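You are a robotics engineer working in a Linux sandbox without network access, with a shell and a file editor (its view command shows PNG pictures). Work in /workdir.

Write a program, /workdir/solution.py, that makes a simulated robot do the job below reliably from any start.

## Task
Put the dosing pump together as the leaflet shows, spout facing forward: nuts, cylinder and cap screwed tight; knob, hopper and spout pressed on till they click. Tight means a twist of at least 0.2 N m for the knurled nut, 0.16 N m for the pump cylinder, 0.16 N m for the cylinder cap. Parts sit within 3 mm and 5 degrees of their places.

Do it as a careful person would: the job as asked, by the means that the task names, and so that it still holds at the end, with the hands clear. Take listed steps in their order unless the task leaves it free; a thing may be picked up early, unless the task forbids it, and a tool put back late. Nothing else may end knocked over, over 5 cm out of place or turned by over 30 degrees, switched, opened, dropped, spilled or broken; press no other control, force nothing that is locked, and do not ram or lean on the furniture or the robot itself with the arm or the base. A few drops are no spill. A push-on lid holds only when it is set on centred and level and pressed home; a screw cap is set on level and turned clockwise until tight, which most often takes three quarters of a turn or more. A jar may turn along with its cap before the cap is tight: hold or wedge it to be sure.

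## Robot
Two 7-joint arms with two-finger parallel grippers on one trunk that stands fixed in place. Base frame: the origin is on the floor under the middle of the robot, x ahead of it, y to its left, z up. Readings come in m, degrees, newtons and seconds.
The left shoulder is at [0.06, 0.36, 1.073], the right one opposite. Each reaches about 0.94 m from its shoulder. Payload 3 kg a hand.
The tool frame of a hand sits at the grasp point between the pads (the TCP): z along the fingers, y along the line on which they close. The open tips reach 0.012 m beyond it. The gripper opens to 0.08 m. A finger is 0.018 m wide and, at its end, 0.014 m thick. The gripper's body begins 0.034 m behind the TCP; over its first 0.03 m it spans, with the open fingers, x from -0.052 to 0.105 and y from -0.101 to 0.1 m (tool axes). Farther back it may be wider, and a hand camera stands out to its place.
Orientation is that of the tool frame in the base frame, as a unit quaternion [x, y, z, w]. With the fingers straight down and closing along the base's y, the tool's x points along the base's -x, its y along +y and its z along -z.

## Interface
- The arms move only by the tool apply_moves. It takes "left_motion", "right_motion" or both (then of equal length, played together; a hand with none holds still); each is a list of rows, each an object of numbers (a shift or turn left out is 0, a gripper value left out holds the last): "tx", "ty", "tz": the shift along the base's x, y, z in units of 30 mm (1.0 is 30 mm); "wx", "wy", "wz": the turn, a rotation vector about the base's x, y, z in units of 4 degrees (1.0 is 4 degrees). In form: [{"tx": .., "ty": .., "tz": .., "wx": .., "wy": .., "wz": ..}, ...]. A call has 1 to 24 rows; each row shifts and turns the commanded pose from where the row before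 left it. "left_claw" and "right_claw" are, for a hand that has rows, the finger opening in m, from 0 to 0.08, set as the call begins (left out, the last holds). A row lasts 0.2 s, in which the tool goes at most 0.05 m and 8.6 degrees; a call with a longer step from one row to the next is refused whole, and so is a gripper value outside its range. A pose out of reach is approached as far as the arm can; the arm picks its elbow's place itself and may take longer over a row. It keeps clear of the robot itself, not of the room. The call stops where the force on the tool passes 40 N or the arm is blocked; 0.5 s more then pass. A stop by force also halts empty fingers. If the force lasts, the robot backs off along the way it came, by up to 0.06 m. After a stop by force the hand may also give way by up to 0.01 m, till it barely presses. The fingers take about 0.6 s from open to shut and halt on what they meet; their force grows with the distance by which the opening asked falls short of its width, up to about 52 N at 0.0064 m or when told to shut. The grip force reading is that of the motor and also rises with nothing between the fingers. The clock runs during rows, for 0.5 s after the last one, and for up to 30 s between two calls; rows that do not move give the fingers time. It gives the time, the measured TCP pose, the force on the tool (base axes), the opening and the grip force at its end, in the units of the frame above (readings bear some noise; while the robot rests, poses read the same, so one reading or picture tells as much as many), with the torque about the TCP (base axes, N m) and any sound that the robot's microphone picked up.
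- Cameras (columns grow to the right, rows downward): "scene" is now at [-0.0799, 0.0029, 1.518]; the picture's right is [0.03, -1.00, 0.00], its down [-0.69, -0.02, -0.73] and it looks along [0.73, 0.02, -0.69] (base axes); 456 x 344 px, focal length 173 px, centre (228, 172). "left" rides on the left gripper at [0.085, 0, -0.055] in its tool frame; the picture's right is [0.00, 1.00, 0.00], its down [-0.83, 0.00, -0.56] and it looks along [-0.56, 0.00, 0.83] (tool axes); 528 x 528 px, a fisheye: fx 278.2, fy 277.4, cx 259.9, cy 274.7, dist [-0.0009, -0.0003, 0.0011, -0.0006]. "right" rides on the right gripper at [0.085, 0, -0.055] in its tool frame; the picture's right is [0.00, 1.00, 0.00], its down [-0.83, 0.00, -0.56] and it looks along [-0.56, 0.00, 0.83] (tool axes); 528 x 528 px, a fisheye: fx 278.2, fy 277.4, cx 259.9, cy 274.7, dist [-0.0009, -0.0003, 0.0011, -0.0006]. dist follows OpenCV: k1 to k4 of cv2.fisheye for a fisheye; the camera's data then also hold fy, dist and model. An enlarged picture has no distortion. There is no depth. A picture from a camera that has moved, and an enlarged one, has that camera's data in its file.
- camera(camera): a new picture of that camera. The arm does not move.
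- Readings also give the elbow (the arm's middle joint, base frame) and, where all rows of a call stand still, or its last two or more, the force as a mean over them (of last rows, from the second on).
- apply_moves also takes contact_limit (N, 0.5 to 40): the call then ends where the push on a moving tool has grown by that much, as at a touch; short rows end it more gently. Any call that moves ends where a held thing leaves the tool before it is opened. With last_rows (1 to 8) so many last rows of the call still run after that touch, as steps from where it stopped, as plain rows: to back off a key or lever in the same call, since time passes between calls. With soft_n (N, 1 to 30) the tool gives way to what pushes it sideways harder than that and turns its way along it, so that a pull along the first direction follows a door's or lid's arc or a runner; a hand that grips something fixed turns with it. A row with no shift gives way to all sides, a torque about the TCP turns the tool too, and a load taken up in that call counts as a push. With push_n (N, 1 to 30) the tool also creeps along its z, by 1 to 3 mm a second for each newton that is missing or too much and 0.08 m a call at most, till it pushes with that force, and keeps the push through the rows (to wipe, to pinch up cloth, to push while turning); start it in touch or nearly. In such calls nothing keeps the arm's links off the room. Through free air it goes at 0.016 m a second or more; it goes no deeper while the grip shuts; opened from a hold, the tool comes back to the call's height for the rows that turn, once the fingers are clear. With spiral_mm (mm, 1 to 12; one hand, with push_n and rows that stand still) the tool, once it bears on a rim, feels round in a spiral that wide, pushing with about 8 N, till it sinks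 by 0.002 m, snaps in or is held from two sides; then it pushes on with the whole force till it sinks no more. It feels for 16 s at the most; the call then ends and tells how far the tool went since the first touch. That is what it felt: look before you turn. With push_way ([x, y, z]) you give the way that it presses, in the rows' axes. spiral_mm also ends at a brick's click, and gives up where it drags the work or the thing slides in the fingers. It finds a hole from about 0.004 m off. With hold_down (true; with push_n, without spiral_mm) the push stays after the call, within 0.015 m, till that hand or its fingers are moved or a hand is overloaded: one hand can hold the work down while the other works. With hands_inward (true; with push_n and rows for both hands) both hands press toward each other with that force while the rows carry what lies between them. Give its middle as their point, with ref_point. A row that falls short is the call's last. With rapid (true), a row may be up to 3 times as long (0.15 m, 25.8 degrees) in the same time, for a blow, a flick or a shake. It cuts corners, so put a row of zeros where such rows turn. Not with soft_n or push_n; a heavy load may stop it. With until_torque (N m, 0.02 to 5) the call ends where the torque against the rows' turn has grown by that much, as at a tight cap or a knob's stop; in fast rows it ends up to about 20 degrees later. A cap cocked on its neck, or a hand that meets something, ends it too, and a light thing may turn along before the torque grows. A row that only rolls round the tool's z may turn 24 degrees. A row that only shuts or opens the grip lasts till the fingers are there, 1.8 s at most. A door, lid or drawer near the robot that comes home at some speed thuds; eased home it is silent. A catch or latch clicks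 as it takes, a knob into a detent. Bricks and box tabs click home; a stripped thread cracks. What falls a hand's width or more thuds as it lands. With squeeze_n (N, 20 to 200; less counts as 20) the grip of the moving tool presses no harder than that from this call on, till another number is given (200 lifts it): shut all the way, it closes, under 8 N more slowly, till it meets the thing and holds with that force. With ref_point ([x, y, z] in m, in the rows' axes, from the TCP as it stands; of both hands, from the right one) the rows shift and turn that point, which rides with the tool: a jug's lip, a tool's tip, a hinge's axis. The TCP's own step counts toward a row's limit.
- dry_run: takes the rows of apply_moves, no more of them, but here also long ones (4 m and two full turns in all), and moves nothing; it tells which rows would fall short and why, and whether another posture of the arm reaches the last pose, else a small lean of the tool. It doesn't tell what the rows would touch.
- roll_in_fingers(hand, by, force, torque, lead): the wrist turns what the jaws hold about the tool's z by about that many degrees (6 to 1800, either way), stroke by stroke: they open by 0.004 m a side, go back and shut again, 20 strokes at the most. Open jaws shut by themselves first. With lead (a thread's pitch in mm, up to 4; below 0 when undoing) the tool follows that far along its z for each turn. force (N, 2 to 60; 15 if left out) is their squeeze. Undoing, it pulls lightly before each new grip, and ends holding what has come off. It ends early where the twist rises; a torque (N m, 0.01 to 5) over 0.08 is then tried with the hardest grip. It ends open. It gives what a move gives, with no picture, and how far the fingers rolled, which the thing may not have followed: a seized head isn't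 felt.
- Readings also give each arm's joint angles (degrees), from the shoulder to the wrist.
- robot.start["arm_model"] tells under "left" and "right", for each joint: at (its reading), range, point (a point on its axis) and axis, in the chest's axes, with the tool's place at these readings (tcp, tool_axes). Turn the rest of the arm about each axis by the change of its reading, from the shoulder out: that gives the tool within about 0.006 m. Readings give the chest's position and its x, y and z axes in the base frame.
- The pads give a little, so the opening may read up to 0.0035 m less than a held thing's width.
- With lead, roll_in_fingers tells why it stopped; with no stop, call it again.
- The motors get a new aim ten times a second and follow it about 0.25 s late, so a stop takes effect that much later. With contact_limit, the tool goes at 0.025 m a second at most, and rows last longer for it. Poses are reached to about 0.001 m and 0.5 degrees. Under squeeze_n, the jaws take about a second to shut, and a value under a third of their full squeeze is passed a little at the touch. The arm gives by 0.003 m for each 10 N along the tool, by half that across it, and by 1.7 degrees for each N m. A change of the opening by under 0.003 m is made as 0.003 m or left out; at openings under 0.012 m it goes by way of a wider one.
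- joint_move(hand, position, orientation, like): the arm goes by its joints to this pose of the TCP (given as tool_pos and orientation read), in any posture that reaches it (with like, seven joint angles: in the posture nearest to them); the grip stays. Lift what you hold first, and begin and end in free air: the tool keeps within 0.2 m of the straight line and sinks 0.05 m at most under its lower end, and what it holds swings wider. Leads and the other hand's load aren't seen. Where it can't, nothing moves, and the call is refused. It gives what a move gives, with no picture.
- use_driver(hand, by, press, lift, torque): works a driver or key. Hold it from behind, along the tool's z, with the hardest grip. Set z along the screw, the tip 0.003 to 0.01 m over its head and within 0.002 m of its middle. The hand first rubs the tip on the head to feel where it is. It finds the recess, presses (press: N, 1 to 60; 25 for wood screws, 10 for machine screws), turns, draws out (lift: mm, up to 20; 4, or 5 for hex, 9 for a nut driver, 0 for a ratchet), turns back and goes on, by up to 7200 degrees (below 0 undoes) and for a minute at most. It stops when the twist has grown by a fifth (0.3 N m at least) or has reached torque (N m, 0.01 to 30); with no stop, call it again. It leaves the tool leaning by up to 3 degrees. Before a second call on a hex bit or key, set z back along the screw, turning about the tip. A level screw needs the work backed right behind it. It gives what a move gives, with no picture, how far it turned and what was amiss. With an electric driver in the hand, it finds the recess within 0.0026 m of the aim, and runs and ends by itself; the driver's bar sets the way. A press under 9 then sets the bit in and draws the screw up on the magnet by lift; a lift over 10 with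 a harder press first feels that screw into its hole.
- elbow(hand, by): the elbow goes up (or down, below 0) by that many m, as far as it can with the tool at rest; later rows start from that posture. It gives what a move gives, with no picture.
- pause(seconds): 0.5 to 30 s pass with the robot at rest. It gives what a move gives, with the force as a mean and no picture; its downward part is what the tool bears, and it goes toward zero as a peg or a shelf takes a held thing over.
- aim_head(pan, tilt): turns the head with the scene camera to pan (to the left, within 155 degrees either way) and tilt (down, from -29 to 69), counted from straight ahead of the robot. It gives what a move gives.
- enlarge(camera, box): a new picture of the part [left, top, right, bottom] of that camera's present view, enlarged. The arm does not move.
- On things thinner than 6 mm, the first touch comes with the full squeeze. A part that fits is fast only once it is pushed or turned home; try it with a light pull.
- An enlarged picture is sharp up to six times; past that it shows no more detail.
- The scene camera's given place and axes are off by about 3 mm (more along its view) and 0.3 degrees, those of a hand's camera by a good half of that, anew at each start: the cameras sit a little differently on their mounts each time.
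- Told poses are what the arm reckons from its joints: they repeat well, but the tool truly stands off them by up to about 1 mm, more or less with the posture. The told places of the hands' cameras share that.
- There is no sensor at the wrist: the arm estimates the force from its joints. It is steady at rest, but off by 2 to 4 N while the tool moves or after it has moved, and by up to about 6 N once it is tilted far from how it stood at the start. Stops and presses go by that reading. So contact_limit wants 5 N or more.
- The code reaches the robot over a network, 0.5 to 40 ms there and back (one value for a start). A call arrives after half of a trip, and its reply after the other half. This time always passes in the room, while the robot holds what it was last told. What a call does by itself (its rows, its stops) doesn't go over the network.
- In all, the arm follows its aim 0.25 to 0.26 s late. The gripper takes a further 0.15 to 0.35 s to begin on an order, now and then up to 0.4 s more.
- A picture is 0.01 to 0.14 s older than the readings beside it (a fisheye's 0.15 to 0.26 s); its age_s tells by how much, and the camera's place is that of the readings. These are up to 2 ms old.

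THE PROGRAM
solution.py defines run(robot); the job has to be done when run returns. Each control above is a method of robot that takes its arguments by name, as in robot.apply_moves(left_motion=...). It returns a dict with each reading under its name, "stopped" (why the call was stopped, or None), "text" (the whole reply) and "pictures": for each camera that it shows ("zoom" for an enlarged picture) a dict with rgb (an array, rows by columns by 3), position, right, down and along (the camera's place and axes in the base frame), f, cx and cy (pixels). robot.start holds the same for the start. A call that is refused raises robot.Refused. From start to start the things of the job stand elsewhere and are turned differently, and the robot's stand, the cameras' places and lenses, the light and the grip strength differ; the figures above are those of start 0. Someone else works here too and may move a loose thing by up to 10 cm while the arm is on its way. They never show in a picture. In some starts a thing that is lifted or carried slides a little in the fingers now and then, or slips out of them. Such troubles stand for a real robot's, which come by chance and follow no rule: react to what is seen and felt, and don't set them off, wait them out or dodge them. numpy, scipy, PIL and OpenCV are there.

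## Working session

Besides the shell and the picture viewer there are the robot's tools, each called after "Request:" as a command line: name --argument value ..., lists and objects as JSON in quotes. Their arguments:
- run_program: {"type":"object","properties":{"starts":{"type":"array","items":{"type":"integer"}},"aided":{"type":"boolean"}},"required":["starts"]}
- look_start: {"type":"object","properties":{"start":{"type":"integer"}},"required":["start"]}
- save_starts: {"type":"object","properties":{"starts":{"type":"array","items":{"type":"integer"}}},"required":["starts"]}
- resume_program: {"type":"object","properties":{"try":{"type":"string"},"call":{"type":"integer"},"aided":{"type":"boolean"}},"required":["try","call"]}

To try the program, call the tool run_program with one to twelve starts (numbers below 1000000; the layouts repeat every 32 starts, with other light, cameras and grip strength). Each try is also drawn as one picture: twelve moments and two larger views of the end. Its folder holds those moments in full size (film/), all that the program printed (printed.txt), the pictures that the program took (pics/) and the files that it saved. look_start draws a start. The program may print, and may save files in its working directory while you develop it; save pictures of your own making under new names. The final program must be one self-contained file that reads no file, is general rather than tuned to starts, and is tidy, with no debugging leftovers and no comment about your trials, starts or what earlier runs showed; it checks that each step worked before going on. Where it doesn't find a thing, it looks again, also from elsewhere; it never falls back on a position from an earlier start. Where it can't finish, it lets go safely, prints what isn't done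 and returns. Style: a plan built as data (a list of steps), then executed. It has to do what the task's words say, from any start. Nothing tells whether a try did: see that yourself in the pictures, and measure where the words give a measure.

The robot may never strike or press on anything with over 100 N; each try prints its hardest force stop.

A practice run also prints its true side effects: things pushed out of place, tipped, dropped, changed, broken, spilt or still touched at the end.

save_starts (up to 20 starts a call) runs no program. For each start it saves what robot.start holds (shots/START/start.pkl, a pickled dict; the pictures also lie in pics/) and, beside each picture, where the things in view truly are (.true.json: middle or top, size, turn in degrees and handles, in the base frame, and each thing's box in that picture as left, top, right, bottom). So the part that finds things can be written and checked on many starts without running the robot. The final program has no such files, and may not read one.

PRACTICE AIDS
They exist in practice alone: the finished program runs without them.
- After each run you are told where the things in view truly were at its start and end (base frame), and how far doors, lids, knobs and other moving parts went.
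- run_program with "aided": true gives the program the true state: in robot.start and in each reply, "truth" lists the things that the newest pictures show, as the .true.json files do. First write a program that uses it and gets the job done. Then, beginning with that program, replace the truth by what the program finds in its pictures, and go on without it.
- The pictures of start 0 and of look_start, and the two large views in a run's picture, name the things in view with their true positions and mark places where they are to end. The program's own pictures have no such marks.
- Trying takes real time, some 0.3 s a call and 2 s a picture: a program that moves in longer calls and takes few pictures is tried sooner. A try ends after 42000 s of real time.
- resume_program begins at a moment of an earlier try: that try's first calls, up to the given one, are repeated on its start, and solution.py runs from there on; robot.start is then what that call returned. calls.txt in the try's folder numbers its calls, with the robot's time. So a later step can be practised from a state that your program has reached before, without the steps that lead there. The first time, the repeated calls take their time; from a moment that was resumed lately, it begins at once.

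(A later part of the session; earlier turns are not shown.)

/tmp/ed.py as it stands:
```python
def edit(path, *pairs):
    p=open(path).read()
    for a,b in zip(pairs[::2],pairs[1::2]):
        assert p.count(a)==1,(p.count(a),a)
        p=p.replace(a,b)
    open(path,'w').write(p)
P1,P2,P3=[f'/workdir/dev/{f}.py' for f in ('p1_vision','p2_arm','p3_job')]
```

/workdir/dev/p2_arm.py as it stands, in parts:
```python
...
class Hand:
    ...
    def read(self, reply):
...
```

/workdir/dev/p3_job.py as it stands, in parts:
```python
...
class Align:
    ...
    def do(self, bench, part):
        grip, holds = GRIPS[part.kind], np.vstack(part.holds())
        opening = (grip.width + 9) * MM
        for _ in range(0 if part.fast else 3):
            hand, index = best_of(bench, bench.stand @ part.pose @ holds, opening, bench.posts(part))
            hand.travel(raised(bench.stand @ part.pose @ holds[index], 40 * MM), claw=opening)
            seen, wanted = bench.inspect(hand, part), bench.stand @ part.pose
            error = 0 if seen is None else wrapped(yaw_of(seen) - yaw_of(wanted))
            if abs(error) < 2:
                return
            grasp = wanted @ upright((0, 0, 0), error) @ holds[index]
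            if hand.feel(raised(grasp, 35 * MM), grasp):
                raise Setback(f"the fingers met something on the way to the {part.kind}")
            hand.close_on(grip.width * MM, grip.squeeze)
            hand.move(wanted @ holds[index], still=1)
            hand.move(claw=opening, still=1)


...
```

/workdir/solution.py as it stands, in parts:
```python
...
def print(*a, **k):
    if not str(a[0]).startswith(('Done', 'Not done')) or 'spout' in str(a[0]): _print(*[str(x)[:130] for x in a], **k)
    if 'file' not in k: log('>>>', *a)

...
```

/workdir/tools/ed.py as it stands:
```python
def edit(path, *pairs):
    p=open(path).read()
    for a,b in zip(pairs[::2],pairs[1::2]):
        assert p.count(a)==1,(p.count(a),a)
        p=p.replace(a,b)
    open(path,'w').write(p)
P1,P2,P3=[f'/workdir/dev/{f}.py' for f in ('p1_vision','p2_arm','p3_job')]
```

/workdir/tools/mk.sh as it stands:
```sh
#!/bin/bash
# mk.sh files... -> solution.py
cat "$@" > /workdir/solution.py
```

```bash
cd /workdir && sed -n 430,830p dev/p1_vision.py
```

```text
                  [dots("brass or white", 9, (0, 0, 18))], 18),
    "cylinder": turned("grey or slate", [(0, 0), (11.8, 0), (11.8, 10), (17, 10), (16.8, 75.8), (14.4, 76),
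                                         (12.9, 74.5), (12.9, 14), (0, 14)],
                       [dots("black", 6, (0, 0, 76)), dots("grey", 15.5, (0, 0, 76))], 76,
                       *[Rim(34.2, (0, 0, z)) for z in range(25, 60, 8)]),
    "piston": turned("grey or slate", [(0, 0), (11.5, 0), (12.5, 1), (12.5, 16), (5, 16), (4.8, 91.8), (3.5, 92),
                                       (3.5, 99), (2.5, 100), (0, 100)],
                     [dots("white", 9, (0, 0, 16))], 16, Rim(25.2, (0, 0, 7.2)), Rim(25.2, (0, 0, 8.9))),
    "cap": turned("black or slate", [(0, 13), (5.6, 13), (5.6, 11.3), (7.5, 9), (17.3, 9), (17.3, 1.8), (19, 0),
                                     (20.8, 0), (20.7, 15.9), (5.6, 16), (5.6, 13.5), (0, 13.5)],
                  [dots("black or slate", 13, (0, 0, 16)), dots("black", 2.5, (0, 0, 16))], 16,
                  Rim(41.8, (0, 0, 8.9)), Rim(34.4, (0, 0, 8.9))),
    "knob": turned("red", [(0, 9), (3.8, 9), (3.8, 1.1), (4.8, 0), (13, 0), (13, 18), (9, 22), (0, 22)],
                   [dots("red", 6, (0, 0, 22)), dots("red", 13.2, (0, 0, 13))], 20, Rim(26.2, (0, 0, 8.6))),
    "hopper": turned("green", [(0, 0), (8, 0), (8, 10), (11, 10), (11, 34), (28, 60), (28, 92), (26, 92),
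                               (26, 61), (0, 35)],
                     [dots("green", 18, (0, 0, 92))], 92),
    "spout": turned("orange", [(0, 0), (5, 0), (6, 1), (6, 10), (10, 10), (10, 42), (8, 44), (0, 44)],
                    [dots("orange", 5, (0, 0, 44)), dots("orange", 1, (0, 0, 44))], 43,
                    Lathe([(3.2, 10), (3.2, 39)], (0, 0, 34.4), turn("x", 90)),
                    Lathe([(0, 17), (3.2, 17), (3.2, 26)], (0, -46, 0)), nozzle=50),
}
# The ends of the pins that a nut, the cap and the knob go over; their origin is the tip.
PINS = {
    "stud": Placed(Lathe([(0, 0), (4, 0), (4, 11), (3, 12), (0, 12)]), frame(-12 * MM * UP)),
    "rod": Placed(Lathe([(0, 0), (4.8, 0), (4.8, 19.8), (3.5, 20), (3.5, 27), (2.5, 28), (0, 28)]),
                  frame(-28 * MM * UP)),
}


def fingertips(width):
    """The outlines of the two pads as the hand's camera sees them, in the tool's frame."""
    outline = [((8.95, -5.4), (8.95, 9.6)), ((1, 9.6), (8.95, 9.6)), ((1, -5.4), (8.95, -5.4))]
    marks = [[(9, side * (width / 2 / MM + y), z) for y, z in ends] for side in (-1, 1) for ends in outline]
    pads = [("black", np.array([(9, side * (width / 2 / MM + y), z) for y in (3, 7) for z in (-3, 2, 7)]) * MM)
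            for side in (-1, 1)]
    return Model([Lines(marks)], pads, 0.0, 0.0, 0.0)


# ---------------------------------------------------------------- finding and measuring

SIGHT_STEPS = np.r_[1:12:1.0, 12:40:2.0, 40:150:4.0] * MM


@dataclass
class Sighting:
    pose: np.ndarray
    support: float = 0.0   # the share of the model's edges that the pictures bear out
    colour: float = 0.0    # how well its colours agree
    evidence: float = 0.0  # the length (mm) of clear edges that it accounts for, beyond what chance would give

    @property
    def score(self):
        return self.support * min(1.0, self.colour / 0.75)

    @property
    def merit(self):
        return self.evidence * min(1.0, self.colour / 0.75)

    def proves(self, model, share=1.0):
        """Whether there is enough evidence, or this share of it, for a thing of the model's size."""
        return self.merit > share * 0.45 * model.size / MM


def best(sightings, by="score"):
    return max(sightings, key=attrgetter(by), default=Sighting(np.eye(4)))


def in_sight(picture, model, pose, points):
    """Which of the model's points the picture shows, with neither the model nor anything else before them."""
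    shown = picture.shows(picture.project(moved(pose, points)))
    sight = moved(inverse(pose), picture.eye) - points[shown]
    sight /= np.linalg.norm(sight, axis=1, keepdims=True)
    rays = points[shown, None] + sight[:, None] * SIGHT_STEPS[None, :, None]
    blocked, rays = model.contains(rays), moved(pose, rays)
    for screen in picture.screens:
        blocked |= screen.contains(rays)
    shown[shown] = ~blocked.any(1)
    return shown


def outline(picture, model, pose):
    """The points of the model's edges that the picture shows, and the way each edge runs there."""
    points, ways = model.edges(moved(inverse(pose), picture.eye))
    shown = in_sight(picture, model, pose, points)
    return points[shown], ways[shown]


def edges_in(picture, pose, points, ways):
    """The pixels of edge points, the edges' normals there and the pixels per m."""
    pixels = picture.project(moved(pose, points))
    runs = picture.project(moved(pose, points + 0.1 * MM * ways)) - pixels
    normals = runs[:, ::-1] * [1, -1] / (np.linalg.norm(runs, axis=1, keepdims=True) + 1e-9)
    return pixels, normals, picture.focal[0] / np.linalg.norm(moved(pose, points) - picture.eye, axis=1)


def contrast_across(picture, pixels, normals, offsets):
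    """How fast the colour changes across each edge point, at each offset (pixels) from it."""
    line = pixels[:, None] + normals[:, None] * offsets[None, :, None]
    aside = (normals[:, ::-1] * [1, -1])[:, None]
    colours = sum(picture.sample(line + step * aside) for step in (-1.2, 0, 1.2)) / 3
    return np.linalg.norm(np.gradient(colours, offsets, axis=1), axis=-1)


def best_shift(picture, pixels, normals, reach):
    """The shift of the whole outline (pixels) that lays it on the most contrast."""
    step, thinning = max(1.0, reach / 14), 1 + len(pixels) // 150
    pixels, normals = pixels[::thinning], normals[::thinning]
    steps = np.arange(-np.ceil(reach / step), np.ceil(reach / step) + 1) * step
    shifts = np.stack(np.meshgrid(steps, steps), -1).reshape(-1, 2)
    lines = pixels[None] + shifts[:, None]
    gap = normals * max(1.0, 0.7 * step)
    contrast = np.linalg.norm(picture.sample(lines + gap) - picture.sample(lines - gap), axis=-1)
    return shifts[np.argmax((contrast / (contrast + 0.15)).mean(1))]


def match_edges(picture, pose, points, ways, reach, slide):
    """For each edge point of a model, the nearest clear edge in the picture."""
    pixels, normals, scale = edges_in(picture, pose, points, ways)
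    if slide:
        pixels = pixels + best_shift(picture, pixels, normals, slide * np.median(scale))
    window = max(2.0, reach * np.median(scale))
    offsets = np.arange(-np.ceil(window) - 1, np.ceil(window) + 1.1, 0.5)
    contrast = contrast_across(picture, pixels, normals, offsets)
    left, middle, right = contrast[:, :-2], contrast[:, 1:-1], contrast[:, 2:]
    peaks = np.where((middle >= left) & (middle > right), middle, 0)
    best = np.argmax(peaks * np.exp(-(offsets[1:-1] / window) ** 2), 1)
    left, middle, right, peak = (a[np.arange(len(best)), best] for a in (left, middle, right, peaks))
    found = offsets[best + 1] + 0.25 * (right - left) / np.maximum(2 * middle - left - right, 1e-6) * (peak > 0)
    return pixels + normals * found[:, None], normals, scale, peak


def edge_evidence(picture, pixels, normals, scale, contrast):
    """The length (mm) of picture that each matched point stands for, and how clearly an edge runs its way there."""
    distances = np.linalg.norm(pixels[:, None] - pixels[None], axis=-1) / np.median(scale)
    lengths = 2.5 / np.exp(-0.5 * (distances / MM) ** 2).sum(1)
    along = normals[None, :, ::-1] * [1, -1]
    unevenness = np.linalg.norm(picture.sample(pixels + along) - picture.sample(pixels - along), axis=-1)[0]
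    clarity = np.maximum(contrast - unevenness / 2, 0)
    return lengths, clarity ** 2 / (clarity ** 2 + 0.02 ** 2)


def colour_agreement(picture, model, pose):
    marks = []
    for colour, points in model.paint:
        points = points[in_sight(picture, model, pose, points)]
        if len(points) >= 3:
            marks.append(likeness(picture.sample(picture.project(moved(pose, points))[None]), colour).mean())
    return float(np.mean(marks) + np.min(marks)) / 2 if marks else 0.0


def standing(model):
    """How far a part that stands level may be from its guess: shifts (m) and turns (degrees)."""
    return np.array([10 * MM, 10 * MM, (0.3 if model.length else 0.03) * MM, 0.02, 0.02, 5 if model.period else 1e-3])


def fit(pictures, model, guess, spread=None, slide=3 * MM, axes=None):
    """Moves the guess till the model's edges lie on those in the pictures.

    spread tells how far it may be off, along and about its own axes or those given."""
    spread = standing(model) if spread is None else np.asarray(spread, float)
    axes = guess if axes is None else axes
    values, offset = np.zeros(4 + 2 * len(pictures)), inverse(axes) @ guess

    def posed(trial):
        return axes @ twist(trial[:6] * spread) @ offset

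    def seen_in(trial):
        """The pose in each picture: the cameras' places are a little off, so these may differ."""
        drifts = np.r_[0, 0, trial[6:]].reshape(-1, 2) * 0.5 * MM
        return [frame(picture.pose[:3, :2] @ drift) @ posed(trial) for picture, drift in zip(pictures, drifts)]

    def misses(trial):
        spots = [picture.project(moved(pose, points))
                 for picture, pose, (points, _) in zip(pictures, seen_in(trial), outlines)]
        return ((np.vstack(spots) - pixels) * normals).sum(1) / scale

    for index, reach in enumerate(np.array([1.5, 1.5, 1.0, 0.6, 0.4]) * MM):
        if index < 2:
            outlines = [outline(picture, model, posed(values)) for picture in pictures]
            if min(len(points) for points, _ in outlines) < 12:
                return Sighting(guess)
        matches = [match_edges(picture, pose, *edges, reach, slide if index == 0 else 0)
                   for picture, pose, edges in zip(pictures, seen_in(values), outlines)]
        pixels, normals, scale, contrast = map(np.concatenate, zip(*matches))
        grain, miss = np.maximum(0.3 * MM, 0.6 / scale), misses(values)
        trust = weight = np.clip((contrast - 0.015) / 0.05, 0, 1)
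        slopes = np.stack([misses(values + step) - miss for step in 1e-3 * np.eye(len(values))], 1) / 1e-3
        for _ in range(4):
            weighted = slopes.T * trust / grain ** 2
            values = values - np.linalg.solve(weighted @ slopes + np.eye(len(values)), weighted @ miss + values)
            miss = misses(values)
            trust = weight / (1 + (miss / np.maximum(0.4 * reach, 0.6 * grain)) ** 2) ** 2
    hits = np.exp(-0.5 * (miss / grain) ** 2)
    lengths, clarity = np.hstack([edge_evidence(picture, *match) for picture, match in zip(pictures, matches)])
    colour = np.mean([colour_agreement(picture, model, pose) for picture, pose in zip(pictures, seen_in(values))])
    return Sighting(posed(values), (weight * hits).mean(), colour, lengths @ (clarity * hits - 0.25) / len(pictures))


def face_stencil(model, pose):
    """The edges of an upright model's face (points and ways) and its painted points, as a plan view shows them."""
    points, ways = model.edges(UP * 10)
    level = (np.abs(points[:, 2] - model.face) < 3.5 * MM) & (np.abs(ways[:, 2]) < 0.1)
    return moved(pose, points[level]), ways[level] @ pose[:3, :3].T, [moved(pose, marks) for _, marks in model.paint]


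def cast_stencil(picture, height, model, pose):
    """The same for a model in any pose: what the camera sees of it, cast on the plan at this height.

    A slender part shows streaks of light and shade along its axis, which count as edges too."""
    def cast(points):
        rays = moved(pose, points) - picture.eye
        return picture.eye + rays * (height - picture.eye[2]) / rays[:, 2:]

    picture = copy(picture)
    picture.screens = []
    points, ways = outline(picture, model, pose)
    coat = model.paint[0][1][in_sight(picture, model, pose, model.paint[0][1])]
    if not model.squat:
        points, ways = np.vstack([points, coat]), np.vstack([ways, 0 * coat + UP])
    return cast(points), cast(points + 0.1 * MM * ways) - cast(points), [cast(coat)]


def guesses(picture, model, area, height, poses, stencil, count, blur=0.0):
    """The likeliest places within area (x and y ranges) for poses at its middle, by their stencils in a plan view."""
    cell = 2.5 * MM if model.length else 1.0 * MM
    middle, stencils = np.mean(area, 1), [stencil(model, pose) for pose in poses]
    half = int(max(np.abs(np.vstack([spots, *marks])[:, :2] - middle).max(initial=0)
                   for spots, _, marks in stencils) / cell) + 4
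    xs, ys = (np.arange(low - half * cell, high + (half + 1) * cell, cell) for low, high in area)
    plan, shown = picture.plan(xs, ys, height)
    plan = cv2.GaussianBlur(plan, (0, 0), 0.7)
    gx, gy = np.gradient(plan, axis=(0, 1))
    xx, yy, xy = (gx * gx).sum(-1), (gy * gy).sum(-1), (gx * gy).sum(-1)
    fields = [(xx - yy) / (xx + yy + 0.003), 2 * xy / (xx + yy + 0.003)]
    fields += [likeness(plan, colour) for colour, _ in model.paint]
    fields = [cv2.GaussianBlur(np.float32(f * shown), (0, 0), blur / cell + 0.01) for f in fields]

    def matched(values, spots, weights):
        kernel = np.zeros((2 * half + 1, 2 * half + 1), np.float32)
        np.add.at(kernel, tuple((np.round((spots[:, :2] - middle) / cell).astype(int) + half).T),
                  weights / max(len(spots), 1))
        return cv2.filter2D(values, -1, kernel)[half:-half, half:-half]

    scores = []
    for spots, ways, marks in stencils:
        double = 2 * np.arctan2(ways[:, 1], ways[:, 0]) + np.pi
        edges = matched(fields[0], spots, np.cos(double)) + matched(fields[1], spots, np.sin(double))
        colours = [matched(field, points, 1.0) for field, points in zip(fields[2:], marks)]
        scores.append(np.maximum(edges, 0) * (0.05 + np.mean(colours, 0) + np.min(colours, 0)) / 2)
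    merit, which = np.max(scores, 0), np.argmax(scores, 0)
    found = []
    for _ in range(count):
        i, j = np.unravel_index(np.argmax(merit), merit.shape)
        if merit[i, j] < 0.03:
            break
        found.append(frame((xs[i + half] - middle[0], ys[j + half] - middle[1], 0)) @ poses[which[i, j]])
        cv2.circle(merit, (int(j), int(i)), int(min(model.breadth, 25 * MM) / cell), 0, -1)
    return found


def upright_guesses(picture, model, area, foot, yaws, count):
    poses = [upright((*np.mean(area, 1), foot), yaw) for yaw in yaws]
    return guesses(picture, model, area, foot + model.face, poses, face_stencil, count)


def aim_nozzle(picture, model, seen, within=180):
    """The sighting, turned by so many degrees at most till its nozzle lies on a streak of the picture."""
    tube = lattice(0, np.linspace(-14, -38, 13), 34.4)

    def streak(pose):
        spots = moved(pose, tube[in_sight(picture, model, pose, tube + 4 * MM * UP)])
        if len(spots) < 4:
            return 0.0
        across = np.cross(pose[:3, 1], spots[0] - picture.eye)
        lines = spots[:, None] + np.outer(np.linspace(-4.5, 4.5, 19) * MM, across / np.linalg.norm(across))
        steps = np.abs(np.median(np.diff(picture.sample(picture.project(lines)).mean(-1)), 0))
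        return len(spots) * np.sqrt(steps[:9].sum() * steps[9:].sum())

    if not model.nozzle or seen.support < 0.15:
        return seen
    poses = sorted((seen.pose @ upright((0, 0, 0), yaw) for yaw in np.arange(-within, within, 2.5)), key=streak)
    spread = (MM, MM, 0.03 * MM, 0.02, 0.02, 1.5)
    return best((fit([picture], model, pose, spread, 0) for pose in poses[-6:]), "evidence")


def detect(picture, model, area, floor, yaws=None, count=3):
    """The sightings of a model that stands upright within area, on the height floor(place)."""
    if yaws is None or not model.length:
        yaws = np.arange(0, model.period if model.length else 1, 4.0)
    found = []
    for guess in upright_guesses(picture, model, area, floor(np.mean(area, 1)), yaws, count):
        guess[2, 3] = floor(place_of(guess))
        found.append(aim_nozzle(picture, model, fit([picture], model, guess)))
    return found


def middle_of(model, pose):
    return moved(pose, UP * model.height / 2)


def lowest(model, pose):
    """The height of the model's lowest point."""
    if model.length:
        return model.box(pose, 0)[:, 2].min()
    if not model.coat:
        return pose[2, 3]
    radii, heights = model.shapes[0].profile.T
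    return pose[2, 3] + (heights * pose[2, 2] - radii * np.hypot(*pose[2, :2])).min()


def resting(model, place, rotation):
    """The pose in which the model, so turned, rests on a floor with its middle over this place."""
    pose = frame(rotation=rotation)
    return frame(place - np.r_[middle_of(model, pose)[:2], lowest(model, pose)], rotation)


def erected(model, pose):
    """The pose, set upright about the model's middle."""
    return upright(middle_of(model, pose) - UP * model.height / 2, yaw_of(pose))


def stray_guesses(picture, model, area, floor):
    """The likeliest poses within area of a model that may stand, lean, lie or be upside down."""
    place = np.r_[np.mean(area, 1), floor(np.mean(area, 1))]
    poses = [seen.pose for seen in detect(picture, model, area, floor)]
    if model.length:
        poses += upright_guesses(picture, model, area, place[2] + 20 * MM, np.arange(0, model.period, 4), 2)
    for tilt in () if not model.coat else (45, 90, 135, 180) if model.squat else (65, 90):
        yaws = np.arange(0, 360, 360 if tilt == 180 else 20 if model.squat else 7.5)
        postures = [resting(model, place, turn("ZYZ", (yaw, tilt, roll)))
                    for yaw in yaws for roll in ((9, 171) if model.nozzle else (0,))]
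        height = middle_of(model, postures[0])[2]
        for pose in guesses(picture, model.all_over(), area, height, postures,
                            partial(cast_stencil, picture, height), 2, model.height / 80):
            middle = middle_of(model, pose)
            poses.append(along_sight(picture, pose, middle, floor(middle) - place[2]))
    return poses


def along_sight(picture, pose, point, rise):
    """The pose, risen by so much while this point of it stays where the picture shows it."""
    sight = picture.eye - point
    return frame(rise * sight / sight[2]) @ pose


def look_alikes(pictures, model, pose):
    """Poses for which this one is easily taken: nearer or farther, shifted, tipped or end for end."""
    middle, step = frame(UP * model.height / 2), min(25, 0.9 / max(model.length, model.height))
    changes = [(0, 0, 0, 0, 0, 0)]
    for side in (-1, 1):
        if model.length:
            changes += [(0, 0, 0, 16 * side, 0, 0), (0, 0, 0, 0, step * side, 0), (0, 0, 0, 0, 0, step * side)]
        if model.coat:
            changes += [(0, 0, 0, step * side, 0, 0), (0, 0, 0, 0, step * side, 0), (0, 0, 8 * MM * side, 0, 0, 0)]
        if model.nozzle:
            changes += [(0, 0, 0, 0, 0, 20 * side), (0, 0, 0, 0, 0, 165 * side)]
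    if model.coat:
        changes.append((0, 0, 0, 0, 180, 0))
    rises = (-10 * MM, 10 * MM) if model.coat or model.length else ()
    return ([pose @ middle @ twist(change) @ inverse(middle) for change in changes]
            + [along_sight(picture, pose, middle_of(model, pose), rise) for picture in pictures for rise in rises])


def fit_freely(pictures, model, pose):
    """Fits a model in any posture; a ball has but one, on the floor."""
    rise, tilt = (4 * MM, 6) if model.coat or model.length else (0.3 * MM, 1e-3)
    return fit(pictures, model.all_over(), pose, [4 * MM, 4 * MM, rise] + [tilt] * 3, 4 * MM,
               frame(middle_of(model, pose)))


def detect_stray(pictures, model, area, floor, is_new, count):
    """The best few sightings within area of a model that may rest in any posture, if is_new(pose)."""
    def fits(poses):
        return [seen for seen in (fit_freely(pictures, model, pose) for pose in poses) if is_new(seen.pose)]

    found, rough = [], fits(pose for picture in pictures for pose in stray_guesses(picture, model, area, floor))
    while rough and len(found) < count:
        seen = best(rough, "merit")
        rough = [other for other in rough if not alike(other.pose, seen.pose, 6 * MM, 20)]
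        for _ in range(5):
            better = best(fits(look_alikes(pictures, model, seen.pose)), "merit")
            if better.merit < max(seen.merit + 1, 0):
                break
            seen = better
        found.append(seen)
    return found


def turned_like(model, pose, other):
    """Of the turns about its axis in which the model looks as in this pose, the nearest to another pose."""
    change = inverse(pose) @ other
    angle = np.degrees(np.arctan2(change[1, 0] - change[0, 1], change[0, 0] + change[1, 1]))
    return pose @ upright((0, 0, 0), model.period * round(angle / model.period) if model.period else angle)
```

```bash
cd /workdir && python3 - <<'E'
exec(open('tools/ed.py').read())
edit(P3, "            if abs(error) < 2:\n", "            if abs(error) < 1.5:\n")
E
tools/mk.sh dev/p1_vision.py dev/p2_arm.py dev/p3_job.py && python3 -c "
import ast,sys
s=open('solution.py').read(); ast.parse(s); print(len(s.splitlines()))
import solution; print(len(solution.PLAN))"
grep -nE "truth|open\(|pickle|hook|debug|TODO|time\.|import " solution.py; for i in 1 2 3; do cp dev/p${i}_*.py /dev/null 2>/dev/null; done; cp dev/p1_vision.py bak/p1_065.py; cp dev/p2_arm.py bak/p2_065.py; cp dev/p3_job.py bak/p3_065.py; cp solution.py bak/solution_065.py; md5sum solution.py
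```

```text
2360
17
2:from copy import copy
3:from dataclasses import dataclass, replace
4:from functools import cache, partial
5:from operator import attrgetter
7:import cv2
8:import numpy as np
9:from scipy.spatial.transform import Rotation
cb81845640faa43bbf6fa416614a5aee  solution.py
```

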